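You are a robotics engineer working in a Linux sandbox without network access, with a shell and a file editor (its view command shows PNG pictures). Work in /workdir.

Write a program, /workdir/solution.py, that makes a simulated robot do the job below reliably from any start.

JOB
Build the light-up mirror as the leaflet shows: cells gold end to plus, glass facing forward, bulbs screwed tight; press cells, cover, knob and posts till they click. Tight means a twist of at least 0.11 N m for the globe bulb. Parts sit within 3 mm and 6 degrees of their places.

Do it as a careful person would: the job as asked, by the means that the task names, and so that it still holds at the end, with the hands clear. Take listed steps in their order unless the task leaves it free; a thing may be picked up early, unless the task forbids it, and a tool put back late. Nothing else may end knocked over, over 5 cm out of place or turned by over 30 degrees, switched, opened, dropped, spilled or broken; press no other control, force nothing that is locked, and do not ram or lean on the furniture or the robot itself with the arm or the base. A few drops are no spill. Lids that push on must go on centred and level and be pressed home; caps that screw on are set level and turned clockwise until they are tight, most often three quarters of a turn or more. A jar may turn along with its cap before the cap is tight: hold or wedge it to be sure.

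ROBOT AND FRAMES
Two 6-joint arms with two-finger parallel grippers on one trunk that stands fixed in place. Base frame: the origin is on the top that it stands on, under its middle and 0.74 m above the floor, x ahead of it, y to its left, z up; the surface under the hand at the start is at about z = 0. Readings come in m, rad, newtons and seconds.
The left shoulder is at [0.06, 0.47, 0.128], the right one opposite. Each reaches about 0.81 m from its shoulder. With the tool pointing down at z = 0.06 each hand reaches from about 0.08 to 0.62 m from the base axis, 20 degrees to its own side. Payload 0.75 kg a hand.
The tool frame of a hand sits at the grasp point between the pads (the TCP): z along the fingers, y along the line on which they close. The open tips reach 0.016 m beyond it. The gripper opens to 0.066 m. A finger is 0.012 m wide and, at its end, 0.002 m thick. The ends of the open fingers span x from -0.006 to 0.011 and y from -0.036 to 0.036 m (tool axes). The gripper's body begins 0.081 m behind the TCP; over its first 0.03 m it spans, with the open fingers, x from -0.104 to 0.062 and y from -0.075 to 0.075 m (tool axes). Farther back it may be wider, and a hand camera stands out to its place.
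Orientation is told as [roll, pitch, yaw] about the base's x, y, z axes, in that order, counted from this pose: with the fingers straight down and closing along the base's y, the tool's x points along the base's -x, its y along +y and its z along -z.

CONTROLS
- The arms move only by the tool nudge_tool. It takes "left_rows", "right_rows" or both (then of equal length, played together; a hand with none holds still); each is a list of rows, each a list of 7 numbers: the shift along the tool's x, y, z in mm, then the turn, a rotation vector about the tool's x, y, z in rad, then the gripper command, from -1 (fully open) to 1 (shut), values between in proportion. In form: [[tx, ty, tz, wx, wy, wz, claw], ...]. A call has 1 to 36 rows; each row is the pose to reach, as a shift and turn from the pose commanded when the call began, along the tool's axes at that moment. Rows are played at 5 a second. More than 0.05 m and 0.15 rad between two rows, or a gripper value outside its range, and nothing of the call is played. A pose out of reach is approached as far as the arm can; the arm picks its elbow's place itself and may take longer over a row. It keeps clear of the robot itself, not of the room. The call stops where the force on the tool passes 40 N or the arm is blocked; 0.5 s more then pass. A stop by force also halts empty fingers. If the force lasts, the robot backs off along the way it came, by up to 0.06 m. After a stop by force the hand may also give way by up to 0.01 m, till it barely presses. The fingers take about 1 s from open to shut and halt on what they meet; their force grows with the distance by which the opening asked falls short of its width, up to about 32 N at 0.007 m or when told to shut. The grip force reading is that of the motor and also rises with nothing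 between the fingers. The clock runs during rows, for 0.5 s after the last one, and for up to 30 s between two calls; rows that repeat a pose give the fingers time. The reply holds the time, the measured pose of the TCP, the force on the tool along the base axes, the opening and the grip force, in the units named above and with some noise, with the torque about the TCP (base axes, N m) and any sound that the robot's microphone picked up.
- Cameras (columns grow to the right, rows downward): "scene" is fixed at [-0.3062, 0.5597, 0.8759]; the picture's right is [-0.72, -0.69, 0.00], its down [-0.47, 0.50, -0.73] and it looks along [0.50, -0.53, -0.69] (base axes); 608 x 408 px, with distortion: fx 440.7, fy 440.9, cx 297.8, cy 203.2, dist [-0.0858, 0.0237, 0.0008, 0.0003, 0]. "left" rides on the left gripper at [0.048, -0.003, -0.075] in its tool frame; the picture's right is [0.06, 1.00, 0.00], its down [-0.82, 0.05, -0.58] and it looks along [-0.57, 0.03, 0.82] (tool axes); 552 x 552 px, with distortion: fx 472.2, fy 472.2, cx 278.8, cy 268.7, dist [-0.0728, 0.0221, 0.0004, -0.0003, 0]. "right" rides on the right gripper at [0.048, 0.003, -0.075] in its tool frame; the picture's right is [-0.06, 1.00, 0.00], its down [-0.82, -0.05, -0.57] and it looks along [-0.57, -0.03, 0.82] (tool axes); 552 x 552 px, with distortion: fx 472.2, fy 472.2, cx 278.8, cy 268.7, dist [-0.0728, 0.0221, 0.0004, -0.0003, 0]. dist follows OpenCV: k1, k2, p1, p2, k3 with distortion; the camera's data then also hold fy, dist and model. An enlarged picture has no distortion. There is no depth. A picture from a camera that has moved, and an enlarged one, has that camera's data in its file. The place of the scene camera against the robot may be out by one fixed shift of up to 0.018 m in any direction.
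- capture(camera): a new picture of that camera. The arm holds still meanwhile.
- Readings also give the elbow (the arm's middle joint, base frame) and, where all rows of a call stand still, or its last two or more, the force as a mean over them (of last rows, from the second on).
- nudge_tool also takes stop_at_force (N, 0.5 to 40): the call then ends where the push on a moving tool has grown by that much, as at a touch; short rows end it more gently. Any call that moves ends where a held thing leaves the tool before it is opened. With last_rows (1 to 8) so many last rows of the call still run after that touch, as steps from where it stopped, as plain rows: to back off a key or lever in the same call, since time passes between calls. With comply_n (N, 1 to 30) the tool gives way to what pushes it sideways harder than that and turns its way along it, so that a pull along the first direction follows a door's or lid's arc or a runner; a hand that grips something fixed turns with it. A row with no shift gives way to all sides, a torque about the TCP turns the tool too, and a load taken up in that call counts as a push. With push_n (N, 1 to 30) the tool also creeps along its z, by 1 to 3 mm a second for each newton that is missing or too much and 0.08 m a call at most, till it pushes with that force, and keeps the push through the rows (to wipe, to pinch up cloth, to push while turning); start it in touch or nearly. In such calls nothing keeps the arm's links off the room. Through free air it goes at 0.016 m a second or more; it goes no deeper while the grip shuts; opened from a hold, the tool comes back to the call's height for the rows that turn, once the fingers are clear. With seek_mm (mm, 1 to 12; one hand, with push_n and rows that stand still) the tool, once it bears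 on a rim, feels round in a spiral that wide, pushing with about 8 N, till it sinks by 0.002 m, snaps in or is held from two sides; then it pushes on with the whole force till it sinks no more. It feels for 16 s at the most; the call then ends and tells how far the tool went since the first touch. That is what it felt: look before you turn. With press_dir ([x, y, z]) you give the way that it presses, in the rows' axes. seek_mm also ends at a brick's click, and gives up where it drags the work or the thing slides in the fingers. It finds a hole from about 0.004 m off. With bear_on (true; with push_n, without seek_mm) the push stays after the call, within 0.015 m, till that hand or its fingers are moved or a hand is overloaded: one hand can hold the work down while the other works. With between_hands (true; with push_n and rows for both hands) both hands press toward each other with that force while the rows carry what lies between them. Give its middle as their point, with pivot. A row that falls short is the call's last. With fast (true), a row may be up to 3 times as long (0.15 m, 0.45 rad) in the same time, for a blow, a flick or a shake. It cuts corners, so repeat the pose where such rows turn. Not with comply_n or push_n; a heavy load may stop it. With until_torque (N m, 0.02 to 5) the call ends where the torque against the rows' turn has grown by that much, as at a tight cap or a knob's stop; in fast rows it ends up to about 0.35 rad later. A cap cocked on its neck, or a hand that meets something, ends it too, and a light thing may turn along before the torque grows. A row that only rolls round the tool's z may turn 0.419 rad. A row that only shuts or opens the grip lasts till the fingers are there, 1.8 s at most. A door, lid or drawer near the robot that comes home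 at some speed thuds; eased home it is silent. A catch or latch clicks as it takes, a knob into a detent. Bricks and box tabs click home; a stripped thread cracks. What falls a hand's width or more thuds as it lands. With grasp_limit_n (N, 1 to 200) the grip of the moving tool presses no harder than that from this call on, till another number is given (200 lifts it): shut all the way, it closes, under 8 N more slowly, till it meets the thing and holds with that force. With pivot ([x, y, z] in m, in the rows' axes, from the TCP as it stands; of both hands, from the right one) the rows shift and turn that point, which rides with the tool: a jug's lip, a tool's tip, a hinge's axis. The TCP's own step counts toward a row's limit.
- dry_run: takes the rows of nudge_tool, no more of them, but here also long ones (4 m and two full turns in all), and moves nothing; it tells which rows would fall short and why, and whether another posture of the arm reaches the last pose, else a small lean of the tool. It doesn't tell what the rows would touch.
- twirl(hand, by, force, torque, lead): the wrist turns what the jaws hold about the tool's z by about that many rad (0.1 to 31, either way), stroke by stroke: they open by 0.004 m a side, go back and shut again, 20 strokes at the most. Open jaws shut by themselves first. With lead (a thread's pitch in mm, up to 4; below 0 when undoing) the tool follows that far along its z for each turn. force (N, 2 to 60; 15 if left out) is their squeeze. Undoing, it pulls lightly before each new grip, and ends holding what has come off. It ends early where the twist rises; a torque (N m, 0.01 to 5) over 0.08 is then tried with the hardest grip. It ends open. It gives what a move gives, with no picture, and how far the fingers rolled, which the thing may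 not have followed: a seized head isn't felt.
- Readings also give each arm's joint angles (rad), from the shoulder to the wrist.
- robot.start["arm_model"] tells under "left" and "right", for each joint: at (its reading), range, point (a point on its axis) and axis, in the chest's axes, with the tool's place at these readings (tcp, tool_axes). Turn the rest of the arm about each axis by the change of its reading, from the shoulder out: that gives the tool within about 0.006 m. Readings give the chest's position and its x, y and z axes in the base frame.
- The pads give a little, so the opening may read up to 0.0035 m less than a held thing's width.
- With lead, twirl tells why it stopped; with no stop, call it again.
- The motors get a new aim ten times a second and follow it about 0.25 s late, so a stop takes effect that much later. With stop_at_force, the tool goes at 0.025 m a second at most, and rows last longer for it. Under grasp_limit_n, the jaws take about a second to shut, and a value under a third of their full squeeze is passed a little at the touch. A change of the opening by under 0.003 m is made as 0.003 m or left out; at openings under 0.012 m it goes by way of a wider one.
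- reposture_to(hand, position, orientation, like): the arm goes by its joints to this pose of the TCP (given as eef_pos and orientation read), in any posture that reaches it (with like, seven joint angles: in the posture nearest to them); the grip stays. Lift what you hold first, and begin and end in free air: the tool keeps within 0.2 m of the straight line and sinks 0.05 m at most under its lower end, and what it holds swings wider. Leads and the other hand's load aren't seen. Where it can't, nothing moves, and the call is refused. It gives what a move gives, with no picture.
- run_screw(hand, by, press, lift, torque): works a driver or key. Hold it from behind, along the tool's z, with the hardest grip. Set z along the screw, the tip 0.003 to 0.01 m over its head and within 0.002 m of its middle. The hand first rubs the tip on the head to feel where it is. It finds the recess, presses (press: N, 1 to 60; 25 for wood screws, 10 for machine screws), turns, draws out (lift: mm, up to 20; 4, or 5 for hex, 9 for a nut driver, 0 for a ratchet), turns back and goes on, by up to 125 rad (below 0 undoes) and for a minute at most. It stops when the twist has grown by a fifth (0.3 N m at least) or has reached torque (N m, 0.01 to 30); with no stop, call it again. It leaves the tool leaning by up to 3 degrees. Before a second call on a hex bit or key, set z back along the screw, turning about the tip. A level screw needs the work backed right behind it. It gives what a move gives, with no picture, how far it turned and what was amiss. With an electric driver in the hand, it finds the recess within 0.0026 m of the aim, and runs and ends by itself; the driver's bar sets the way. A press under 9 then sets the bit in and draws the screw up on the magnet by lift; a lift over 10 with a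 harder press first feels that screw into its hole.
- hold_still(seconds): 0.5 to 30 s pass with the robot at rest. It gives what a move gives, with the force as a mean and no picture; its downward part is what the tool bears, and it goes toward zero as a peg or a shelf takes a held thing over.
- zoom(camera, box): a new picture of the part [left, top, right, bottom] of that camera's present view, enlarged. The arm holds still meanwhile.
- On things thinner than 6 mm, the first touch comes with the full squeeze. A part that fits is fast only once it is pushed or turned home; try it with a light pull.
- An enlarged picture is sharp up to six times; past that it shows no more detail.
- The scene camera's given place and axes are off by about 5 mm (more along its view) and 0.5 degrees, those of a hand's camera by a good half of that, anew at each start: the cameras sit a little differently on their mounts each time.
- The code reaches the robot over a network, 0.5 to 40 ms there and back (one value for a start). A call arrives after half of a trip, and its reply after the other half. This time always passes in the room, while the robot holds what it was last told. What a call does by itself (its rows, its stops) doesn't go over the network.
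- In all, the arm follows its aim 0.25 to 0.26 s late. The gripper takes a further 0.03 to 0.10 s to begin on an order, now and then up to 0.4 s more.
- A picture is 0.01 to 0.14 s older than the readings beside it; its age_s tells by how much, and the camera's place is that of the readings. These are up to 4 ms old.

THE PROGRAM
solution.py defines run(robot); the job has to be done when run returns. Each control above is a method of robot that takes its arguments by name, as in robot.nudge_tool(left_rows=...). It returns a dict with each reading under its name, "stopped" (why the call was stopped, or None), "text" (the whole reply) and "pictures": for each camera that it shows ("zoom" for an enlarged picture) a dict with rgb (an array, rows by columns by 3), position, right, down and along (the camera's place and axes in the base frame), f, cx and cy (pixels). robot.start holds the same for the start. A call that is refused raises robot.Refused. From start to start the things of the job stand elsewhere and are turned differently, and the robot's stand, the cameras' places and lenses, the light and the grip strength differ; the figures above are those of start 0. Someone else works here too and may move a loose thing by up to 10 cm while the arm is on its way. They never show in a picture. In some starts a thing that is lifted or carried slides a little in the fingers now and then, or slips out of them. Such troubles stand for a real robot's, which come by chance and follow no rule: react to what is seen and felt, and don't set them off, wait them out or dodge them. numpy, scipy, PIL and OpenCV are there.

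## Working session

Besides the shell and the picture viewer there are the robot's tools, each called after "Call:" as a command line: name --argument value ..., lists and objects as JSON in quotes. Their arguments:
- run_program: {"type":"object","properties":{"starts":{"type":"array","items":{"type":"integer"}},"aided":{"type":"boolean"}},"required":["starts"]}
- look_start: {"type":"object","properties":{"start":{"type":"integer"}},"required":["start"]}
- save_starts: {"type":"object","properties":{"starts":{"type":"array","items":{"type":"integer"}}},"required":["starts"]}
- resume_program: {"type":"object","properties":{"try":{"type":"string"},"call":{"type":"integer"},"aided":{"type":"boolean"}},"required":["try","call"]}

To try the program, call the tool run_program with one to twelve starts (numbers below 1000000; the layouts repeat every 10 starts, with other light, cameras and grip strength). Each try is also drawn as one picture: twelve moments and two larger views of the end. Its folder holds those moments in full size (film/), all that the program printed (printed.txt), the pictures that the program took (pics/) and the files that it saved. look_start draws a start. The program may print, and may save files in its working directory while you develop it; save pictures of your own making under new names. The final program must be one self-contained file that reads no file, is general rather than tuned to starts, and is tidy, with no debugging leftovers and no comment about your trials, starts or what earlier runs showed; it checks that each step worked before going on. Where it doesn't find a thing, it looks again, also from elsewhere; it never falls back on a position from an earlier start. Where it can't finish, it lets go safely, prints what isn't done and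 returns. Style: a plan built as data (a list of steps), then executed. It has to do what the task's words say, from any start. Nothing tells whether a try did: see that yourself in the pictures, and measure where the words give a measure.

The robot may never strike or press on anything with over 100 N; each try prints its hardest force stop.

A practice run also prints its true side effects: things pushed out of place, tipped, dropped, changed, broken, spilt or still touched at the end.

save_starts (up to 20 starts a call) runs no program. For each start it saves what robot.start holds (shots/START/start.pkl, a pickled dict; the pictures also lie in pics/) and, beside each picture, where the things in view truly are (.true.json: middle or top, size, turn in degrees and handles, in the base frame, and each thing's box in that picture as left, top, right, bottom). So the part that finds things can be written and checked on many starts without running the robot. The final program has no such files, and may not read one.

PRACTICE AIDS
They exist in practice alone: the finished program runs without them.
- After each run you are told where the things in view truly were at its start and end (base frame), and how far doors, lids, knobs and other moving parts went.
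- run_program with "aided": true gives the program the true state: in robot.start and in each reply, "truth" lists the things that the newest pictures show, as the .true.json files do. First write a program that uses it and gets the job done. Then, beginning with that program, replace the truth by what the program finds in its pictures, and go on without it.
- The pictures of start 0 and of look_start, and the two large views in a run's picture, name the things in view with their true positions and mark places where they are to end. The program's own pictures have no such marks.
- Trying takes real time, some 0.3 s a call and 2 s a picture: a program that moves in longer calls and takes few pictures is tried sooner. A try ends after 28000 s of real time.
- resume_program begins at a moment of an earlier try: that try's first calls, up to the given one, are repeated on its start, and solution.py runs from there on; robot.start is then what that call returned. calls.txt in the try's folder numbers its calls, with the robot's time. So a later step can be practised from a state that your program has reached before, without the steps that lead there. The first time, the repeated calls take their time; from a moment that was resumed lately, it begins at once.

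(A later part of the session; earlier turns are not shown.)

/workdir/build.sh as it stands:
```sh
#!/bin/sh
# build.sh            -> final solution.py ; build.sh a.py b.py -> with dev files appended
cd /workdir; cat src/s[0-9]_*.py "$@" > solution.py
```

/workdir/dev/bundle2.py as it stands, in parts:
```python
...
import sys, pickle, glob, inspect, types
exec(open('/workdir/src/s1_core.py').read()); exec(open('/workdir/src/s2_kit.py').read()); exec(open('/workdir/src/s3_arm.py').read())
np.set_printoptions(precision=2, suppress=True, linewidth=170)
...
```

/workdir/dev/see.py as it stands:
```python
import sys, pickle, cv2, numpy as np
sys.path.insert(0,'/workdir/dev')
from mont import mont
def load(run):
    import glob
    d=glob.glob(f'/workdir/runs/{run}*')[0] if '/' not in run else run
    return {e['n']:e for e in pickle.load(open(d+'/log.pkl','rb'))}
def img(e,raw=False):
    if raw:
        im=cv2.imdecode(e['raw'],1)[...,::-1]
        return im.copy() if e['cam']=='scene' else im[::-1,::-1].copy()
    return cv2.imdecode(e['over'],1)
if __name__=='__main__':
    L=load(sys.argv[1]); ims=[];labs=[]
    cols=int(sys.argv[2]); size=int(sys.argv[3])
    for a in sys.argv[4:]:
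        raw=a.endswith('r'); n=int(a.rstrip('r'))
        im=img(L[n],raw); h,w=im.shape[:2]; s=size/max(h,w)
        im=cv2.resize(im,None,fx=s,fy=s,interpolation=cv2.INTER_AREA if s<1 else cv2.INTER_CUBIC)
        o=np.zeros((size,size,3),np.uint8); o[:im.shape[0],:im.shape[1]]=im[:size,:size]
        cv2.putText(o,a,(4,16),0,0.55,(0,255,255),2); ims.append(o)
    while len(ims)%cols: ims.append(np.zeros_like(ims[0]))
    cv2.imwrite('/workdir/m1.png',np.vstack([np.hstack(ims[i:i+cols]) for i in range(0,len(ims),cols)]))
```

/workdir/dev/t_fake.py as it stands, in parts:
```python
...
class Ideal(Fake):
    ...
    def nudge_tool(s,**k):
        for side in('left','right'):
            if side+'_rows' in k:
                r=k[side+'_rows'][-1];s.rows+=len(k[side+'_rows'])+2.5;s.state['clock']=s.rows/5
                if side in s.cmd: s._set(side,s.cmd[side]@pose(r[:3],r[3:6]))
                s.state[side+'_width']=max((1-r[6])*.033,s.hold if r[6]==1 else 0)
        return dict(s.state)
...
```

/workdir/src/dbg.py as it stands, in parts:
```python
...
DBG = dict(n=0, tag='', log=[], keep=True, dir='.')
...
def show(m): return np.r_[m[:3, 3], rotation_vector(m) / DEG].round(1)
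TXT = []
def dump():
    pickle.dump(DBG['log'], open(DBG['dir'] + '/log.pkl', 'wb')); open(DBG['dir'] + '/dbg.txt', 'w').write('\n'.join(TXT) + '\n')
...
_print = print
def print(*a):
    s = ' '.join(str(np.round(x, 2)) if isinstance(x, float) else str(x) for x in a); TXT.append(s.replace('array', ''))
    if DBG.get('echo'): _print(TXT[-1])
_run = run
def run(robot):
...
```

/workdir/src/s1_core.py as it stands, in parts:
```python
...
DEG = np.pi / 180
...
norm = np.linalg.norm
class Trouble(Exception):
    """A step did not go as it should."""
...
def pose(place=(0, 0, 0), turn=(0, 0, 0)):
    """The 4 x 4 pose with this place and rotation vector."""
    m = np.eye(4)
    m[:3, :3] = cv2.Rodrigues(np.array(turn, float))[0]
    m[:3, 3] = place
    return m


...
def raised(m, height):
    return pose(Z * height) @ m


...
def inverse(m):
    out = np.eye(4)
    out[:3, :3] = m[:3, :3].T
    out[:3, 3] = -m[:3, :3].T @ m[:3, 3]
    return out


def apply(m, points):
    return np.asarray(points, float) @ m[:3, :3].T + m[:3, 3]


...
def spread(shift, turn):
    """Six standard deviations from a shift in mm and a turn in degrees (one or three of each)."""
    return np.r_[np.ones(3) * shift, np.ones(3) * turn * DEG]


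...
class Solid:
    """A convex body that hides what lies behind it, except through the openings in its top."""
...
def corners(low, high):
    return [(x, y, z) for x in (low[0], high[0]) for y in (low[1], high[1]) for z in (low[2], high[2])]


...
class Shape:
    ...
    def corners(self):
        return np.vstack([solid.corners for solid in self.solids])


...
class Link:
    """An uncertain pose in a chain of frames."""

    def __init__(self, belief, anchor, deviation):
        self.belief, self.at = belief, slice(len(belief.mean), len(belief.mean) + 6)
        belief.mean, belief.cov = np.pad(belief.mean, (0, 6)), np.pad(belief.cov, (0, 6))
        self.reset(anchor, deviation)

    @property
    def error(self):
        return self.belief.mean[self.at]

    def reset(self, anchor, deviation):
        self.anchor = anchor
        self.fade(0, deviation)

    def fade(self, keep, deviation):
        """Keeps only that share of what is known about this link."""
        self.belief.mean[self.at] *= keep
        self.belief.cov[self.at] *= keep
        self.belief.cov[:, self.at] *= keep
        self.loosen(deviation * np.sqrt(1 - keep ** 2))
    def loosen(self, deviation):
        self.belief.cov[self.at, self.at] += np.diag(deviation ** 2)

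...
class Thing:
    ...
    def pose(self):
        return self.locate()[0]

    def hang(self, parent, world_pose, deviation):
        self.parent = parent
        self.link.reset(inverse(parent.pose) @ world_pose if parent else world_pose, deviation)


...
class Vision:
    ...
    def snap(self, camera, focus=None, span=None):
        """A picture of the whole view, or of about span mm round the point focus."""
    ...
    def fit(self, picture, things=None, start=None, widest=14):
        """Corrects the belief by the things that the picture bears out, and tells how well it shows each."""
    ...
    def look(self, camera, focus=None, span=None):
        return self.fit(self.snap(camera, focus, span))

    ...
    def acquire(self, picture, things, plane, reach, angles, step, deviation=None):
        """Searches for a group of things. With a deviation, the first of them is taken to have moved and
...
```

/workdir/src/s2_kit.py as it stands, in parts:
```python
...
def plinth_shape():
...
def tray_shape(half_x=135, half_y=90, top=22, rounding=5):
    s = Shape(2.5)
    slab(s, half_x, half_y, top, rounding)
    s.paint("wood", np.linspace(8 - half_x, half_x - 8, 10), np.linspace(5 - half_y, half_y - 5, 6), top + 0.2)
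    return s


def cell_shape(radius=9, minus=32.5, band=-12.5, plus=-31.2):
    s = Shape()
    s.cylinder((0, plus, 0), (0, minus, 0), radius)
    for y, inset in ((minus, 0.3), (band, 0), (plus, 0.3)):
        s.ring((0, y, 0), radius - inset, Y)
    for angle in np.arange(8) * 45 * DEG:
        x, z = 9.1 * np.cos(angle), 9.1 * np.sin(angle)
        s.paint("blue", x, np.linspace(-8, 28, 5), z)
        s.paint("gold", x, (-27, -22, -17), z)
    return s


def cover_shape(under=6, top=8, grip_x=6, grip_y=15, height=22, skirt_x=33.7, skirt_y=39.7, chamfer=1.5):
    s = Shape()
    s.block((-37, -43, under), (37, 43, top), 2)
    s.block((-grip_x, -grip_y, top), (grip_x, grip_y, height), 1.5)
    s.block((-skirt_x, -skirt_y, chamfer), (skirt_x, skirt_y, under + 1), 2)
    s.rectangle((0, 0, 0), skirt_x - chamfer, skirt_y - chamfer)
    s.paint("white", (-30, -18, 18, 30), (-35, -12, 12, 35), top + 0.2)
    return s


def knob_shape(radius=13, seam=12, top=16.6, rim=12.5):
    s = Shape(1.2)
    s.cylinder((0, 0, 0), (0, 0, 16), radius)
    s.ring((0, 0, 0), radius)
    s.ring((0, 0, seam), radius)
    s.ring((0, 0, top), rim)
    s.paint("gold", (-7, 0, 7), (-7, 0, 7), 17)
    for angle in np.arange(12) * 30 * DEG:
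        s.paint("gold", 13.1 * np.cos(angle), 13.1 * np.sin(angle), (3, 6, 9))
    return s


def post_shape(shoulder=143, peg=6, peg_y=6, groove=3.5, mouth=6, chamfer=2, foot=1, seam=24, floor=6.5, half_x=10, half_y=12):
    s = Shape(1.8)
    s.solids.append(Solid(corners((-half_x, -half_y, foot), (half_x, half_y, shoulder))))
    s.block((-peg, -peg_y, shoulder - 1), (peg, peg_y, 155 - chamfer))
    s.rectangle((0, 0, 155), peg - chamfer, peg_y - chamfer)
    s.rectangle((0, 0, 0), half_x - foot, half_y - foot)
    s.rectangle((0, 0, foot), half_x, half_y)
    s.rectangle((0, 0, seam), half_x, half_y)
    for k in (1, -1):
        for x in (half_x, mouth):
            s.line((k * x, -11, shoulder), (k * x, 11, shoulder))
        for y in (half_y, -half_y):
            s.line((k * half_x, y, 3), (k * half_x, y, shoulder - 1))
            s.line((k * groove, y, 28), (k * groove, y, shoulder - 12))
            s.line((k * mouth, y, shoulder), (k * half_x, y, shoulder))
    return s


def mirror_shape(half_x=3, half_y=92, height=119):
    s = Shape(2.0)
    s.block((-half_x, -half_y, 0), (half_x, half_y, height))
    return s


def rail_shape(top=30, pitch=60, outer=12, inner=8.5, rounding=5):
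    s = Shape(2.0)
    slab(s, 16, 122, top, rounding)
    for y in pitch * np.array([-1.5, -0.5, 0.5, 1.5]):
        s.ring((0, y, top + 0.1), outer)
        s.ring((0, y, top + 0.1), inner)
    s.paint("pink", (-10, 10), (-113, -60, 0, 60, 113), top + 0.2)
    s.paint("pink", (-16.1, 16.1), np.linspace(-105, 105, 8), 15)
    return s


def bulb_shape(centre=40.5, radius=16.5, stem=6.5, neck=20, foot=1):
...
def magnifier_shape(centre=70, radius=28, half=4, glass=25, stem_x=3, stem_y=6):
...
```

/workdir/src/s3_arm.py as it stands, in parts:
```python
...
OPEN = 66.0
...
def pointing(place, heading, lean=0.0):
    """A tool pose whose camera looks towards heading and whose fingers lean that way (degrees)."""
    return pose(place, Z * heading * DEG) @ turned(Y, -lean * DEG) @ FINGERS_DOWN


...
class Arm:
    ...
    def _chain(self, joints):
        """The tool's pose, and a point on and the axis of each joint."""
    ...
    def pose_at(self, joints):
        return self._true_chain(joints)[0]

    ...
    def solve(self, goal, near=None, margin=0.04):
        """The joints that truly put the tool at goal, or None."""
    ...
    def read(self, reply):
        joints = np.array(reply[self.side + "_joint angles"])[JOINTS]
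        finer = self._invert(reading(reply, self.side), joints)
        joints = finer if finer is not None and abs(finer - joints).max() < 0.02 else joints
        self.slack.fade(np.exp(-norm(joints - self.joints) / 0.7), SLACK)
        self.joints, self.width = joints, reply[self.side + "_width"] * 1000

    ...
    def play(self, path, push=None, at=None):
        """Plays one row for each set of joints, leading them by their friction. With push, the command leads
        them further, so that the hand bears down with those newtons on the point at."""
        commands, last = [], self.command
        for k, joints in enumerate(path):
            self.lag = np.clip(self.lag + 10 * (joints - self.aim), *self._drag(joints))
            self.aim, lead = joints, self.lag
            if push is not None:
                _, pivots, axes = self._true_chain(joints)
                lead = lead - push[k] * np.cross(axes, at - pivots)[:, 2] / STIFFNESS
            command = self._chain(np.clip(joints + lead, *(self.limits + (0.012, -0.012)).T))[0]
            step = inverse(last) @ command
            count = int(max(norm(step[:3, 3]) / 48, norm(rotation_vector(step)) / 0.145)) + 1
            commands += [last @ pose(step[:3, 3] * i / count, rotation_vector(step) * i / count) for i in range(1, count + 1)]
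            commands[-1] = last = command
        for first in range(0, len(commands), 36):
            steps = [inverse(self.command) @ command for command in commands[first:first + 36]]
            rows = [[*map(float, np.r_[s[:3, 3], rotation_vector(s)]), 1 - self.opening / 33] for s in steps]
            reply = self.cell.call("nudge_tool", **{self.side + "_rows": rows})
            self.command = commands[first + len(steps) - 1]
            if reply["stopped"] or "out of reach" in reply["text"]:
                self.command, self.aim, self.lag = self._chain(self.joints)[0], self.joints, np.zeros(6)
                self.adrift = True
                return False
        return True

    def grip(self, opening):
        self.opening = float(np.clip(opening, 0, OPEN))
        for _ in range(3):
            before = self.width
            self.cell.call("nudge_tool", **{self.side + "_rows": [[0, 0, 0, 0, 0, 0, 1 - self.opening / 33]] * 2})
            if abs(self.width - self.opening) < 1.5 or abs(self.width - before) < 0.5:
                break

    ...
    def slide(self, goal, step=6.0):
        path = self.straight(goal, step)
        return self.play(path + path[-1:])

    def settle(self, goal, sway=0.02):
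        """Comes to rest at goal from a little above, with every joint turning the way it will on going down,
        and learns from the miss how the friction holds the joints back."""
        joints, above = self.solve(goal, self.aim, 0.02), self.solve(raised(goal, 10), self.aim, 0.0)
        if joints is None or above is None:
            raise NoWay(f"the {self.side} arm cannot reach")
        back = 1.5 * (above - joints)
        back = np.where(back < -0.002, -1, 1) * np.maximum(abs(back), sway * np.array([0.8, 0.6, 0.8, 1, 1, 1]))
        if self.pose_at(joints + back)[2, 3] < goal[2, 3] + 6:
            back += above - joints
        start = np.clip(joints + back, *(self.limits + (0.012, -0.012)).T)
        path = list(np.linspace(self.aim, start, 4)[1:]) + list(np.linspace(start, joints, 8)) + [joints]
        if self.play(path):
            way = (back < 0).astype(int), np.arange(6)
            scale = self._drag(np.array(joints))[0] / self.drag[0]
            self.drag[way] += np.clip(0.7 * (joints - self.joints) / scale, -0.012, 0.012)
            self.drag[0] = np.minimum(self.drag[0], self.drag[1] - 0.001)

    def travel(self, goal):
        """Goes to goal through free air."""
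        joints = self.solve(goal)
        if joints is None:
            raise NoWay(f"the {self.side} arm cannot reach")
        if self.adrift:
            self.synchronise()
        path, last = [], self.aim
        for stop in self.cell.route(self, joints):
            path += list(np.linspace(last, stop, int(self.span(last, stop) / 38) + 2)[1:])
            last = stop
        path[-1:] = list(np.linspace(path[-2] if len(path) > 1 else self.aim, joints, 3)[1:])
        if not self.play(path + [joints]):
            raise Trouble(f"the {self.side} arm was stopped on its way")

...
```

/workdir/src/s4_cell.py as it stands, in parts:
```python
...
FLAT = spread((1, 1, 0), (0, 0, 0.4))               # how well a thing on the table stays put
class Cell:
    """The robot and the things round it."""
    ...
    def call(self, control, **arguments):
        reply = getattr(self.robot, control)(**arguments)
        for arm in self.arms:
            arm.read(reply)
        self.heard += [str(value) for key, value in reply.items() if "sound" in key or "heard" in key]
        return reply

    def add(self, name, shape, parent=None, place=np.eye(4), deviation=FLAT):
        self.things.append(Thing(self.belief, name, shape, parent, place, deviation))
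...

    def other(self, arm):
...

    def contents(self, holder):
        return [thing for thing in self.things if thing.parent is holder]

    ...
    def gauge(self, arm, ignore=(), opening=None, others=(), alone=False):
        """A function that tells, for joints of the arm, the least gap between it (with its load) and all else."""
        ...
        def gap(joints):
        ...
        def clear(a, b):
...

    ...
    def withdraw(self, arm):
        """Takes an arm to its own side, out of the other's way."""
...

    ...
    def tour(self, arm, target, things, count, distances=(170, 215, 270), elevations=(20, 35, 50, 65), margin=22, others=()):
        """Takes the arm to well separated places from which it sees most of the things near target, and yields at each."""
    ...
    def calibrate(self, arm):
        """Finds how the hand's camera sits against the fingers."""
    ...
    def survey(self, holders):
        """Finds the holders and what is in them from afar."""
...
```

```bash
cd /workdir; python - <<'E'
p='src/s2_kit.py'; s=open(p).read()
s=s.replace("radius=9, minus=32.5, band=-12.5, plus=-31.2","radius=8.9, minus=32.3, band=-14.2, plus=-30.7")
s=s.replace("(-27, -22, -17)","(-28, -23, -18)")
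s=s.replace("under=6, top=8, grip_x=6, grip_y=15,","under=6.5, top=8.5, grip_x=6, grip_y=15.6,")
s=s.replace("radius=13, seam=12, top=16.6, rim=12.5","radius=12.85, seam=12, top=16.2, rim=12.2")
s=s.replace("shoulder=143, peg=6, peg_y=6, groove=3.5, mouth=6, chamfer=2, foot=1, seam=24, floor=6.5, half_x=10, half_y=12","shoulder=143.7, peg=6, peg_y=6, groove=3.6, mouth=6.2, chamfer=1.7, foot=0.7, seam=23.8, half_x=9.9, half_y=11.9")
s=s.replace("top=30, pitch=60, outer=12, inner=8.5, rounding=5","top=30.3, pitch=60, outer=11.5, inner=8.3, rounding=5")
open(p,'w').write(s)
E
cat > src/s5_job.py <<'E'


# ---------------------------------------------------------------- the plan

@dataclass(frozen=True)
class Kind:
    """How a kind of part is held and fitted."""
    hold: tuple             # the point that lies between the pads
    width: float            # how wide the part is there
    lift: float             # how far it must rise to leave its tray
    depth: float            # how far above its seat it first meets what takes it
    marks: tuple            # the points of it that must find their way in
    play: float = 0.8       # how far they may be off for a try
    headings: tuple = (90, -90)
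    leans: tuple = (0, 10, 20, 28)
    sways: tuple = (0,)     # turns of the grasp about the part's x
    turns: tuple = (0,)     # turns about z that leave the part the same
    room: float = 9.0       # how far each finger stands off it on the way in


ROUND, FOOT = tuple(range(0, 360, 30)), ((0, 0, 0),)
KINDS = {
    "cell": Kind((0, 0, 4), 18, 25, 23, ((0, -32, 0), (0, 32, 0))),
    "cover": Kind((0, 0, 18), 12, 20, 6, ((0, -40, 0), (0, 40, 0)), turns=(0, 180)),
    "knob": Kind((0, 0, 11), 26, 25, 11, FOOT, headings=ROUND, turns=ROUND),
    "post": Kind((0, 0, 128), 20, 35, 24, FOOT, turns=(0, 180)),
    "mirror": Kind((0, 0, 105), 6, 35, 131, ((0, -92, 0), (0, 92, 0)), 1.2, leans=(18, 25, 10)),
    "rail": Kind((0, 0, 19), 32, 20, 11, ((0, -100, 0), (0, 100, 0)), turns=(0, 180)),
    "bulb": Kind((0, 0, 40.5), 33, 35, 14, FOOT, headings=ROUND, turns=ROUND),
    "magnifier": Kind((0, 0, 70), 56, 35, 24, FOOT, 0.8, (0, 180), (0, -15, 15, -25, 25), (0, -15, 15, -25, 25), room=5),
}


@dataclass(frozen=True)
class Step:
    action: str             # "press" till it clicks, "set" in, or "screw" tight
    part: str
    host: str
    seat: tuple             # where the part ends, in its host's frame


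PLAN = [
    Step("press", "cell", "plinth", (-9.5, 62, 15)),
    Step("press", "cell", "plinth", (-40.5, 62, 15)),
    Step("press", "cover", "plinth", (-25, 62, 24)),
    Step("press", "knob", "plinth", (-30, -30, 30.5)),
    Step("press", "post", "plinth", (45, -100, 6)),
    Step("press", "post", "plinth", (45, 100, 6)),
    Step("set", "mirror", "plinth", (45, 0, 30)),
    Step("set", "rail", "plinth", (45, 0, 149.7)),
    Step("screw", "bulb", "rail", (0, 90, 16)),
    Step("screw", "bulb", "rail", (0, 30, 16)),
    Step("screw", "bulb", "rail", (0, -30, 16)),
    Step("screw", "bulb", "rail", (0, -90, 16)),
    Step("set", "magnifier", "plinth", (-30, -92, 6)),
]


def lay_out(cell):
    """Puts the kit into the cell: the plinth, and the parts as they come in their two trays."""
    snug, lying = spread((0.6, 0.6, 0.15), (0.4, 0.4, 0.8)), spread((1, 1, 0.15), (0.2, 0.2, 1))
    plinth = cell.add("plinth", plinth_shape())
    small, large = cell.add("bulb tray", tray_shape()), cell.add("frame tray", tray_shape(half_y=88, top=24))
    for y in (43, -43):
        cell.add("cell", cell_shape(), small, pose((-14, y, 31)), lying)
    cell.add("cover", cover_shape(), small, pose((-88, 35, 22)), lying)
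    cell.add("knob", knob_shape(), small, pose((-88, -55, 22)), lying)
    for x in (45, 105):
        for y in (40, -40):
            cell.add("bulb", bulb_shape(), small, pose((x, y, 6)), snug)
    for x in (85, -85):
        cell.add("post", post_shape(), large, pose((x, 0, 6)), snug)
    cell.add("mirror", mirror_shape(), large, pose((0, 62, 6), Z * 90 * DEG), snug)
    cell.add("rail", rail_shape(), large, pose((0, -62, 24), Z * 90 * DEG), lying)
    cell.add("magnifier", magnifier_shape(), large, pose((0, 0, 6), Z * 90 * DEG), snug)
    return plinth, small, large


# ---------------------------------------------------------------- doing a step

IN_HAND = spread(1, 1.5)


class Fitting:
    """One part's way from its tray to its seat."""

    def __init__(self, cell, step, part, host):
        self.cell, self.vision, self.step, self.part, self.host = cell, cell.vision, step, part, host
        self.kind, self.seat = KINDS[step.part], pose(step.seat)
        self.arm = self.grasp = None

    def carry_out(self):
        self.choose_grasp()
        self.fetch()
        self.insert()
        if self.step.action == "press":
            self.press()
        self.release()
        if self.step.action == "screw":
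            self.screw()

    # taking

    def choose_grasp(self):
        """Picks the arm, the grasp and the turn of the seat with which both ends of the way can be reached."""
        kind, cell = self.kind, self.cell
        opening = kind.width + 2 * kind.room
        for arm in cell.nearest_arms(self.part):
            at_tray = cell.gauge(arm, [self.part], opening, alone=True)
            at_seat = cell.gauge(arm, [self.part, self.host], kind.width + 4, alone=True)

            def strain(tool, rise, gap):
                joints = [arm.solve(raised(tool, height), margin=0.08) for height in (0, rise)]
                if any(j is None for j in joints) or min(map(gap, joints)) < 0.5:
                    return np.inf
                return abs(joints[0][5]) + max(0, 10 - gap(joints[0])) / 5

            for lean, sway in product(kind.leans, kind.sways):
                offers = []
                for heading in kind.headings:
                    grasp = pose(kind.hold, X * sway * DEG) @ pointing((0, 0, 0), heading, lean) @ pose((-2.5, 0, -8))
                    fetch = strain(self.part.pose @ grasp, kind.lift + 10, at_tray)
                    for turn in kind.turns if fetch < np.inf else ():
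                        seat = pose(self.step.seat, Z * turn * DEG)
                        offers.append((fetch + strain(self.host.pose @ seat @ grasp, kind.depth + 30, at_seat), grasp, seat))
                cost, grasp, seat = min(offers, key=lambda offer: offer[0], default=(np.inf, None, None))
                if cost < np.inf:
                    self.arm, self.grasp, self.seat = arm, grasp, seat
                    print("grasp", arm.side, f"{lean}/{sway}", show(grasp), show(seat))
                    return
        raise Trouble("no grasp is within reach")

    def see_part(self, span=None):
        if not self.vision.look(self.arm.camera, span and self.part.middle, span)[self.part].good:
            raise Trouble("it is not where it was")

    def close_in(self):
        """Brings the open fingers round the part."""
        kind, part, arm = self.kind, self.part, self.arm

        def above(height):
            return raised(part.pose @ self.grasp, height)
        top = part.shape.corners()[:, 2].max() - kind.hold[2] + 14
        arm.grip(OPEN)
        arm.travel(above(top + 25))
        part.link.loosen(FLAT)
        self.see_part()
        arm.grip(kind.width + 2 * kind.room)
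        for _ in range(2):
            arm.steady(above(top), 1.0)
            self.see_part(150)
            miss = arm.pose[:3, 3] - above(top)[:3, 3]
            print("fetch miss", miss)
            if norm(miss[:2]) < 1.3:
                break
        arm.rise(above(0)[2, 3] - arm.pose[2, 3], 4)
        miss = arm.pose[:3, 3] - above(0)[:3, 3]
        print("at grasp", miss)
        if norm(miss) > 4:
            raise Trouble("the fingers did not get round it")

    def fetch(self):
        kind, part, arm = self.kind, self.part, self.arm
        self.cell.withdraw(self.cell.other(arm))
        self.close_in()
        arm.grip(0)
        print("width", arm.width)
        if abs(arm.width - kind.width + 1.5) > 3.5:
            raise Trouble("the fingers missed it")
        part.parent.link.loosen(FLAT / 2)
        part.hang(arm, part.pose, spread(1.5, 2))
        arm.rise(kind.lift)
        self.check_hold()

    def check_hold(self):
        part, arm = self.part, self.arm
        if arm.width < self.kind.width - 5:
            raise Trouble("it slipped out of the fingers")
        part.link.loosen(IN_HAND)
        self.see_part()
        print("held", arm.width, show(inverse(part.pose) @ arm.pose @ inverse(self.grasp)))

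    # putting in

    def above_seat(self, height):
        """The tool pose that holds the part that high above its seat."""
        return raised(self.host.pose @ self.seat, height) @ inverse(self.part.pose) @ self.arm.pose

    def misses(self):
        """How far each of the part's marks is from where it belongs."""
        return apply(inverse(self.host.pose @ self.seat) @ self.part.pose, self.kind.marks) - self.kind.marks

    def height(self):
        return self.misses()[:, 2].max()

    def watch(self, height, wide=False):
        """Lets the free hand's camera see the part's marks, at about that height, against the host."""
        camera, place = self.cell.other(self.arm).camera, raised(self.host.pose @ self.seat, height + 6)
        length = norm(self.kind.marks[0])
        views = [(place[:3, 3], 220 + length)] if wide else []
        views += [(place[:3, 3], 90 + length)] if length < 50 else [(mark, 90) for mark in apply(place, self.kind.marks)]
        return [self.vision.look(camera, *view) for view in views]

    def viewpoints(self):
        """Takes the free hand from one place to the next from which it sees the seat."""
        target = apply(self.host.pose @ self.seat, Z * (self.kind.depth + 10))
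        others = [self.arm.solve(self.above_seat(height)) for height in (0, self.kind.depth + 30)]
        others = [joints for joints in others if joints is not None]
        for _ in self.cell.tour(self.cell.other(self.arm), target, [self.part], 6, others=others):
            self.watch(self.kind.depth + 4, wide=True)
            print("held", self.arm.width, show(inverse(self.part.pose) @ self.arm.pose @ inverse(self.grasp)))
            yield

    def insert(self):
        kind, arm = self.kind, self.arm
        arm.travel(self.above_seat(kind.depth + 25))
        arm.settle(self.above_seat(kind.depth + 12))
        self.check_hold()
        viewpoints = self.viewpoints()
        next(viewpoints, None)
        for attempt in range(12):
            if attempt % 3 == 0:
                next(viewpoints, None)
            probe = 0.3 * max(0, attempt - 3) * np.array([np.cos(2.4 * attempt), np.sin(2.4 * attempt), 0])
            for _ in range(3):
                arm.steady(pose(probe) @ self.above_seat(kind.depth + 3), kind.play, self.marks_in_hand())
                self.watch(kind.depth)
                print("hover", self.misses().ravel())
                if norm((self.misses() - probe)[:, :2], axis=1).max() < kind.play + 0.3:
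                    break
            self.cell.heard.clear()
            if self.descend():
                return
            self.watch(self.height())
            print("stuck", self.misses().ravel())
            arm.rise(kind.depth + 8 - self.height())
        raise Trouble("it would not go in")

    def marks_in_hand(self):
        return apply(inverse(self.arm.pose) @ self.part.pose, self.kind.marks)

    def descend(self):
        """Lowers the part bit by bit; tells whether it got to its seat without meeting anything."""
        aim = self.height()
        while aim > -1:
            drop = min(aim + 1, 7 if aim > self.kind.depth - 25 else 14)
            aim -= drop
            if not self.arm.rise(-drop, 3.5):
                return False
            print("  down", round(aim, 1), self.misses().ravel(), self.cell.heard)
            if self.height() > max(aim + 3.5, min(4.5, self.kind.depth - 3)):
                return False
        return True

    def press(self):
        arm, heard = self.arm, self.cell.heard
        for force in range(6, 40, 6):
            if heard:
                break
            arm.play([arm.aim] * 5, [force - 4, force - 2] + [force] * 3, self.part.pose[:3, 3])
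            print("press", force, self.misses().ravel(), heard, DBG['reply'][arm.side + "_ft_force"])
        arm.play([arm.aim] * 3, [force / 2, 0, 0], self.part.pose[:3, 3])
        if not heard:
            raise Trouble("it did not click")

    def release(self):
        part, arm = self.part, self.arm
        place = part.pose
        place[2, 3] -= self.misses()[:, 2].mean() * (self.step.action != "screw")
        part.hang(self.host, place, spread(1, 1))
        self.cell.things[0].link.loosen(FLAT / 3)
        arm.grip(arm.width + 6)
        arm.rise(part.shape.corners()[:, 2].max() - self.kind.hold[2] + 22)
        arm.grip(OPEN)
        self.vision.look(arm.camera)
        self.watch(0)
        print("left", show(inverse(self.host.pose @ self.seat) @ part.pose))

    def screw(self):
        cell, part = self.cell, self.part
        self.arm = arm = cell.nearest_arms(part)[0]
        cell.withdraw(cell.other(arm))
        outward = np.arctan2(*(part.pose[:3, 3] - arm.pivots[0])[1::-1]) / DEG
        self.grasp = inverse(part.pose) @ pointing(apply(part.pose, self.kind.hold) + Z * 8, outward)
        self.close_in()
        for _ in range(3):
            reply = cell.call("twirl", hand=arm.side, by=12.0, force=15, torque=0.16, lead=2.8)
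            print("twirl", reply["stopped"], reply["text"][:600], show(inverse(part.pose @ self.grasp) @ arm.pose))
            if reply["stopped"]:
                break
        arm.opening = arm.width
        arm.lose_track()
        arm.rise(40)
        arm.grip(OPEN)
        part.link.loosen(spread((0.5, 0.5, 3), 1))
        self.vision.look(arm.camera)
        print("screwed", show(inverse(self.host.pose @ self.seat) @ part.pose))


def get_bearings(cell, holders):
    """Finds the holders, and lets each hand learn its errors by seeing them from several sides."""
    plinth = holders[0]
    cell.survey(holders)
    size = np.array([-1, 1])
    cell.backdrop = [(plinth.pose, Solid([(x, y, z) for x, z in ((160, 0), (400, 0), (400, 275), (285, 275)) for y in 220 * size]))]
    for arm in cell.arms:
        cell.calibrate(arm)
    for arm in cell.arms:
        tray = min(holders[1:], key=lambda t: norm(t.pose[:3, 3] - arm.pivots[0]))
        for holder, count, distances in ((plinth, 1, (330, 290)), (plinth, 3, (230, 280)), (tray, 2, (310, 360))):
            target = apply(holder.pose, Z * 30)
            for _ in cell.tour(arm, target, [holder], count, distances, (45, 60, 75), 45):
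                picture = cell.vision.snap(arm.camera)
                if count == 1 or not cell.vision.fit(picture)[holder].good:
                    cell.vision.acquire(picture, [holder] + cell.contents(holder), holder.pose, 70, np.arange(-12, 13, 3) * DEG, 3)
        print(arm.side, arm.offsets.error / DEG, arm.base.error, arm.camera.link.error * (1, 1, 1, 57, 57, 57))
        cell.withdraw(arm)


def do_step(cell, holders, step):
    part = next(t for t in cell.things if t.name == step.part and t.parent in holders[1:])
    Fitting(cell, step, part, next(t for t in cell.things if t.name == step.host)).carry_out()


def run(robot):
    cell = Cell(robot)
    holders = lay_out(cell)
    get_bearings(cell, holders)
    for step in PLAN:
        do_step(cell, holders, step)
E
python - <<'E'
p='/workdir/src/s3_arm.py'; s=open(p).read()
s=s.replace('''                self.command, self.aim, self.lag = self._chain(self.joints)[0], self.joints, np.zeros(6)
                self.adrift = True
                return False
        return True
''','''                self.lose_track()
                return False
        return True

    def lose_track(self):
        """After a stop, the commanded pose is known only roughly."""
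        self.command, self.aim, self.lag = self._chain(self.joints)[0], self.joints, np.zeros(6)
        self.adrift = True
''')
s=s.replace('''    def settle(self''','''    def rise(self, height, step=6.0):
        return self.slide(raised(self.pose_at(self.aim), height), step)

    def settle(self''')
s=s.replace('''    def travel(self''','''    def steady(self, goal, play, marks=((0, 0, 0),)):
        """Settles again and again, till these points of the tool frame lie within play of their aim, seen from above."""
        for attempt in range(8):
            self.settle(goal)
            miss = apply(self.pose, marks) - apply(goal, marks)
            print("   steady", miss.ravel(), (self.joints - self.aim) * 1000)
            if norm(miss[:, :2], axis=1).max() < play * (0.8 + attempt / 10) and abs(miss[:, 2]).max() < 2.5:
                break

    def travel(self''')
s=s.replace("np.clip(0.7 * (joints - self.joints) / scale","np.clip(0.5 * (joints - self.joints) / scale")
s=s.replace("self.lag + 10 * (joints - self.aim)","self.lag + np.where(abs(joints - self.aim) > 0.001, 10, 0) * (joints - self.aim)")
open(p,'w').write(s)
p='/workdir/src/s1_core.py'; s=open(p).read()
s=s.replace('''    def hang(self''','''    @property
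    def middle(self):
        points = self.shape.corners()
        return apply(self.pose, (points.min(0) + points.max(0)) / 2)

    def hang(self''')
open(p,'w').write(s)
p='/workdir/src/s4_cell.py'; s=open(p).read()
s=s.replace('''        self.heard += [str(value) for key, value in reply.items() if "sound" in key or "heard" in key]
''','''        if reply.get("heard"):
            self.heard.append(reply["heard"])
''')
s=s.replace('''    def contents(self''','''    def nearest_arms(self, thing):
        return sorted(self.arms, key=lambda arm: norm(arm.pivots[0] - thing.pose[:3, 3]))

    def contents(self''')
open(p,'w').write(s)
p='/workdir/src/dbg.py'; s=open(p).read()
s=s[:s.index('_run = run')]
s+='''class Counter:
    def __init__(self, robot, start, n): self.robot, self.start, self.n, self.Refused = robot, start, n, robot.Refused
    def __getattr__(self, name):
        def f(**k):
            self.n += 1
            return getattr(self.robot, name)(**k)
        return f
ARMKEYS = 'joints aim lag command drag opening adrift width'.split()
def save_state(cell, k):
    nodes = cell.things + cell.arms
    st = {a: b for a, b in cell.robot.start.items() if a != 'pictures'}
    st['pictures'] = {n: {**p, 'rgb': p['rgb'].shape} if not isinstance(p['rgb'], tuple) else p for n, p in cell.robot.start['pictures'].items()}
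    DBG.setdefault('states', {})[k] = dict(call=cell.robot.n, start=st, mean=cell.belief.mean.copy(), cov=cell.belief.cov.astype(np.float64).copy(),
        things=[(t.link.anchor.copy(), t.known, nodes.index(t.parent) if t.parent else None) for t in cell.things],
        arms=[{a: np.copy(getattr(arm, a)) if isinstance(getattr(arm, a), np.ndarray) else getattr(arm, a) for a in ARMKEYS} for arm in cell.arms],
        backdrop=[(p, s.corners) for p, s in cell.backdrop])
    pickle.dump(DBG['states'], open(DBG['dir'] + '/states.pkl', 'wb'))
def restore(cell, S):
    nodes = cell.things + cell.arms
    cell.belief.mean, cell.belief.cov = S['mean'], S['cov']
    for t, (a, k, p) in zip(cell.things, S['things']): t.link.anchor, t.known, t.parent = a, k, (None if p is None else nodes[p])
    for arm, d in zip(cell.arms, S['arms']): arm.__dict__.update(d)
    cell.backdrop = [(p, Solid(c)) for p, c in S['backdrop']]
STATE = None
def only(robot): return range(13)
_do_step, _bearings, _Cell, _run = do_step, get_bearings, Cell, run
def do_step(cell, holders, step):
    k = next(i for i, s in enumerate(PLAN) if s is step)
    if k not in only(cell.robot) or (STATE and k < STATE['k']): return
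    save_state(cell, k); DBG['tag'] = f"{k}{step.part}"; print('==', k, step.part, 'call', cell.robot.n, DBG.get('reply', {}).get('clock'))
    _do_step(cell, holders, step); dump()
def get_bearings(cell, holders):
    DBG['cell'] = cell
    if STATE: restore(cell, STATE)
    else: _bearings(cell, holders); print([show(h.pose) for h in holders])
def run(robot):
    import traceback
    t = time.time(); start, n = robot.start, 0
    if STATE:
        start, n = dict(STATE['start']), STATE['call']
        start['pictures'] = {a: {**p, 'rgb': np.zeros(p['rgb'], np.uint8)} for a, p in start['pictures'].items()}
    try: _run(Counter(robot, start, n))
    except Exception as e: TXT.append(traceback.format_exc()); _print('EXC', DBG['tag'], repr(e))
    _print('real', int(time.time() - t), 'pics', DBG['n']); dump()
'''
open(p,'w').write(s)
E
cat > src/only.py <<'E'
def only(robot):
    return range(13) if robot.start['pictures']['scene']['position'][1] > 0 else range(4, 13)
E
cat > dev/resume.py <<'E'
"""python dev/resume.py RUN K [extra files] : builds a solution.py that goes on from step K of that run"""
import sys,pickle,glob,base64,zlib,subprocess
d=glob.glob(f'/workdir/runs/{sys.argv[1]}*')[0]; k=int(sys.argv[2])
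S=pickle.load(open(d+'/states.pkl','rb'))[k]; S['k']=k
open('/tmp/state.py','w').write('import base64, zlib\nSTATE = pickle.loads(zlib.decompress(base64.b64decode(%r)))\n'%base64.b64encode(zlib.compress(pickle.dumps(S))))
subprocess.run(['sh','/workdir/build.sh','src/dbg.py','/tmp/state.py']+sys.argv[3:]); print(d.split('/')[-1],'call',S['call'])
E
cat dev/t_fake.py | head -70
```

```text
# kinematic dry run without pictures: checks reach, routes and grasps
exec(open('dev/t_scene.py').read().split("if __name__")[0])
import json
class Ideal(Fake):
    def __init__(s,n): super().__init__(n);s.state={k:v for k,v in s.start.items()};s.state.update(stopped=None,text='');s.cmd={};s.rows=0
    def _set(s,side,m):
        a=[a for a in s.cell.arms if a.side==side][0];q=a._invert(m,a.joints if a.command is None else a.aim);assert q is not None
        s.cmd[side]=m;q=q-a.lag;m=a._chain(q)[0];r=(m@FINGERS_DOWN)[:3,:3]
        s.state[side+'_eef_pos']=m[:3,3]/1000;s.state[side+'_orientation']=[np.arctan2(r[2,1],r[2,2]),-np.arcsin(r[2,0]),np.arctan2(r[1,0],r[0,0])];s.state[side+'_joint angles']=np.insert(q,2,0)
    def reposture_to(s,hand,position,orientation,like): s._set(hand,reading({hand+'_eef_pos':position,hand+'_orientation':orientation},hand));return dict(s.state)
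    def nudge_tool(s,**k):
        for side in('left','right'):
            if side+'_rows' in k:
                r=k[side+'_rows'][-1];s.rows+=len(k[side+'_rows'])+2.5;s.state['clock']=s.rows/5
                if side in s.cmd: s._set(side,s.cmd[side]@pose(r[:3],r[3:6]))
                s.state[side+'_width']=max((1-r[6])*.033,s.hold if r[6]==1 else 0)
        return dict(s.state)
def only(robot): return range(13)
Vision.snap=lambda s,*a,**k:None
Vision.fit=lambda s,*a,**k:defaultdict(lambda:Sight(100,1,1))
def acq(s,p,things,*a,**k):
    if not things[0].known:
        t=json.load(open(f'shots/{N}/pics/000_scene.true.json'));t=t if isinstance(t,list) else t['things'];nm={'bulb tray':'bulb holder','frame tray':'frame holder'}.get(things[0].name)
        x=[x for x in t if x['name']==nm]
        things[0].hang(None,pose((x[0]['centre'][0]*1000,x[0]['centre'][1]*1000,0),Z*(x[0]['yaw']+90)*DEG) if x else pose((176,0,0)),FLAT)
    for t in things: t.known=True
    return True
Vision.acquire=acq
_ci=Cell.__init__
def ci(s,robot):
    _ci(s,robot);robot.cell=s
    for a in s.arms: s.belief.mean[a.offsets.at]=np.random.default_rng(N+len(a.side)).normal(0,1,6)*np.array([1,1,1,3,3,3])*DEG*ERR
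Cell.__init__=ci
_fi=Fitting.__init__
def fi(s,cell,*a): _fi(s,cell,*a);cell.robot.hold=s.kind.width/1000
Fitting.__init__=fi
DBG['dir']='/tmp';ERR=float(sys.argv[1])
for N in map(int,sys.argv[2:]):
    TXT.clear();r=Ideal(N);r.hold=0;run(r);_print(N,r.state['clock'],[' '.join(l.split()[1:3]) for l in TXT if l.startswith('grasp')])
```

```bash
cd /workdir; python - <<'E'
p='dev/t_fake.py'; s=open(p).read()
s=s.replace("    def nudge_tool(s,**k):","    Refused=ValueError\n    def twirl(s,**k): return dict(s.state,stopped='tight')\n    def nudge_tool(s,**k):")
s=s.replace("_ci=Cell.__init__","Fitting.press=lambda s:None\n_ci=Cell.__init__").replace("robot.cell=s","robot.robot.cell=s").replace("cell.robot.hold=","cell.robot.robot.hold=")
open(p,'w').write(s)
E
head -12 dev/t_scene.py; export OMP_NUM_THREADS=1 OPENBLAS_NUM_THREADS=1; time python dev/t_fake.py 0.5 0; tail -20 /tmp/dbg.txt
```

```text
import sys,glob,json
exec(''.join(open(f).read() for f in sorted(glob.glob('src/s[0-9]_*.py'))+['src/dbg.py']))
sys.path.insert(0,'dev');from mont import mont
def undist(p):
    K=np.array([[p['f'],0,p['cx']],[0,p['fy'],p['cy']],[0,0,1]]);K2=K.copy();K2[1,1]=p['f']
    m=cv2.initUndistortRectifyMap(K,np.array(p['dist'],float),None,K2,p['rgb'].shape[1::-1],cv2.CV_32FC1);return {**p,'rgb':cv2.remap(p['rgb'],*m,cv2.INTER_CUBIC)}
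class Fake:
    def __init__(s,n): s.start=pickle.load(open(f'shots/{n}/start.pkl','rb'))
    def zoom(s,camera,box):
        p=undist(s.start['pictures'][camera]);l,t,r,b=box;k=p['rgb'].shape[1]/(r-l)
        rgb=cv2.resize(p['rgb'][t:b,l:r],None,fx=k,fy=k,interpolation=cv2.INTER_CUBIC)
        return {'pictures':{'zoom':dict(rgb=rgb,f=p['f']*k,cx=(p['cx']-l+.5)*k-.5,cy=(p['cy']-t+.5)*k-.5)}}
real 23 pics 0
0 770.7 ['right 0/0', 'right 0/0', 'right 0/0', 'right 0/0', 'left 20/0', 'left 0/0', 'left 18/0', 'left 0/0', 'right 28/0', 'right 10/0', 'right 0/0', 'right 0/0', 'left -15/0']
   ! twirl {'stopped': 'tight'}
twirl tight  [ 0. -0. -0.  0.  0.  0.]
screwed [-0. -0. -1.  0.  0.  0.]
== 12 magnifier call 313 721.0
grasp left -15/0 [ -4.5   0.   77.1 178.5  -0.   23.5] [-30. -92.   6.   0.   0.   0.]
   steady [-0.  0. -0.] [ 0.01 -0.02  0.01  0.    0.01 -0.01]
fetch miss [-0.  0. -0.]
at grasp [-0.01  0.    0.  ]
width 56.0
held 56.0 [ 0.  0.  0.  0.  0. -0.]
held 56.0 [ 0.  0.  0.  0.  0. -0.]
held 56.0 [ 0.  0.  0.  0.  0. -0.]
held 56.0 [ 0.  0.  0.  0.  0. -0.]
   steady [-0.  0. -0.] [-0.   -0.01  0.02  0.   -0.01  0.  ]
hover [-0.  0. 27.]
  down 20.0 [-0.  0. 20.] []
  down 13.0 [-0.  0. 13.] []
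  down 6.0 [-0.    0.01  6.  ] []
  down -1.0 [-0.    0.01 -1.  ] []
left [-0.  0.  0.  0.  0.  0.]
real	0m24.413s
user	0m23.433s
sys	0m0.649s
```

```bash
cd /workdir; sh build.sh src/dbg.py src/only.py
```

```text
(no output)
```

Call:
run_program --starts '[0,2]'

```text
start 0: the program ran to its end; ended at 377 s after 176 calls; force stops 0; side effects: mirror knob is still touched; picture: runs/012_start0/film.png
truly, at the start (base frame, m): mirror panel middle [0.176, 0.325, 0.066], turned -6.0 degrees; bulb rail middle [0.163, 0.202, 0.04], turned -6.0 degrees; round magnifier middle [0.17, 0.264, 0.055], turned -6.0 degrees; blue cell middle [0.153, -0.197, 0.031], turned -90.0 degrees; blue cell middle [0.153, -0.283, 0.031], turned -90.0 degrees; battery cover middle [0.079, -0.205, 0.033], turned -90.0 degrees; dimmer knob middle [0.079, -0.295, 0.031], turned -90.0 degrees; grooved post middle [0.085, 0.272, 0.084], turned -96.0 degrees; grooved post middle [0.254, 0.255, 0.084], turned -96.0 degrees; globe bulb middle [0.212, -0.2, 0.035], turned -90.0 degrees; globe bulb middle [0.212, -0.28, 0.035], turned -90.0 degrees; globe bulb middle [0.272, -0.2, 0.035], turned -90.0 degrees; globe bulb middle [0.272, -0.28, 0.035], turned -90.0 degrees; frame holder middle [0.17, 0.264, 0.012], turned -96.0 degrees; bulb holder middle [0.167, -0.24, 0.014], turned -90.0 degrees
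truly, at the end (base frame, m): mirror panel middle [0.176, 0.325, 0.066], turned -6.0 degrees; bulb rail middle [0.163, 0.202, 0.04], turned -6.0 degrees; round magnifier middle [0.17, 0.264, 0.055], turned -6.0 degrees; battery cover middle [0.151, 0.061, 0.035], turned -90.0 degrees; dimmer knob middle [0.144, -0.032, 0.06], turned -90.0 degrees; grooved post middle [0.085, 0.272, 0.084], turned -96.0 degrees; grooved post middle [0.254, 0.255, 0.084], turned -96.0 degrees; globe bulb middle [0.213, -0.2, 0.035], turned -90.0 degrees; globe bulb middle [0.213, -0.28, 0.035], turned -90.0 degrees; globe bulb middle [0.273, -0.28, 0.035], turned -90.0 degrees; mirror plinth middle [0.176, -0.001, 0.021], turned -90.0 degrees; bulb holder middle [0.168, -0.24, 0.014], turned -90.0 degrees; mirror leaflet middle [0.434, 0.016, 0.133], turned -93.0 degrees; frame holder middle [0.17, 0.264, 0.012], turned -96.0 degrees
EXC 3knob Trouble('it is not where it was')
real 479 pics 58

start 2: the program ran to its end; ended at 183 s after 77 calls; force stops 0; side effects: mirror post1 is still touched; picture: runs/012_start2/film.png
truly, at the start (base frame, m): mirror panel middle [0.184, 0.314, 0.066], turned -6.0 degrees; bulb rail middle [0.171, 0.19, 0.04], turned -6.0 degrees; round magnifier middle [0.178, 0.252, 0.055], turned -6.0 degrees; blue cell middle [0.166, -0.229, 0.031], turned -90.0 degrees; blue cell middle [0.165, -0.315, 0.031], turned -90.0 degrees; battery cover middle [0.091, -0.237, 0.033], turned -90.0 degrees; dimmer knob middle [0.091, -0.327, 0.031], turned -90.0 degrees; grooved post middle [0.093, 0.261, 0.084], turned -96.0 degrees; grooved post middle [0.262, 0.243, 0.084], turned -96.0 degrees; globe bulb middle [0.224, -0.233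, 0.035], turned -90.0 degrees; globe bulb middle [0.224, -0.313, 0.035], turned -90.0 degrees; globe bulb middle [0.284, -0.233, 0.035], turned -90.0 degrees; globe bulb middle [0.284, -0.313, 0.035], turned -90.0 degrees; bulb holder middle [0.179, -0.272, 0.014], turned -90.0 degrees; frame holder middle [0.178, 0.252, 0.012], turned -96.0 degrees
truly, at the end (base frame, m): mirror panel middle [0.184, 0.314, 0.066], turned -6.0 degrees; bulb rail middle [0.171, 0.19, 0.04], turned -6.0 degrees; round magnifier middle [0.178, 0.252, 0.055], turned -6.0 degrees; blue cell middle [0.166, -0.229, 0.031], turned -90.0 degrees; blue cell middle [0.165, -0.315, 0.031], turned -90.0 degrees; battery cover middle [0.091, -0.237, 0.033], turned -90.0 degrees; dimmer knob middle [0.091, -0.327, 0.031], turned -90.0 degrees; grooved post middle [0.093, 0.261, 0.084], turned -96.0 degrees; grooved post middle [0.221, -0.098, 0.088], turned -89.0 degrees; globe bulb middle [0.224, -0.233, 0.035], turned -90.0 degrees; globe bulb middle [0.224, -0.313, 0.035], turned -90.0 degrees; globe bulb middle [0.284, -0.233, 0.035], turned -90.0 degrees; globe bulb middle [0.284, -0.313, 0.035], turned -90.0 degrees; bulb holder middle [0.179, -0.272, 0.014], turned -90.0 degrees; mirror plinth middle [0.176, 0.0, 0.021], turned -90.0 degrees; mirror leaflet middle [0.446, 0.0, 0.133], turned -90.0 degrees
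EXC 4post Trouble('it did not click')
real 223 pics 29
```

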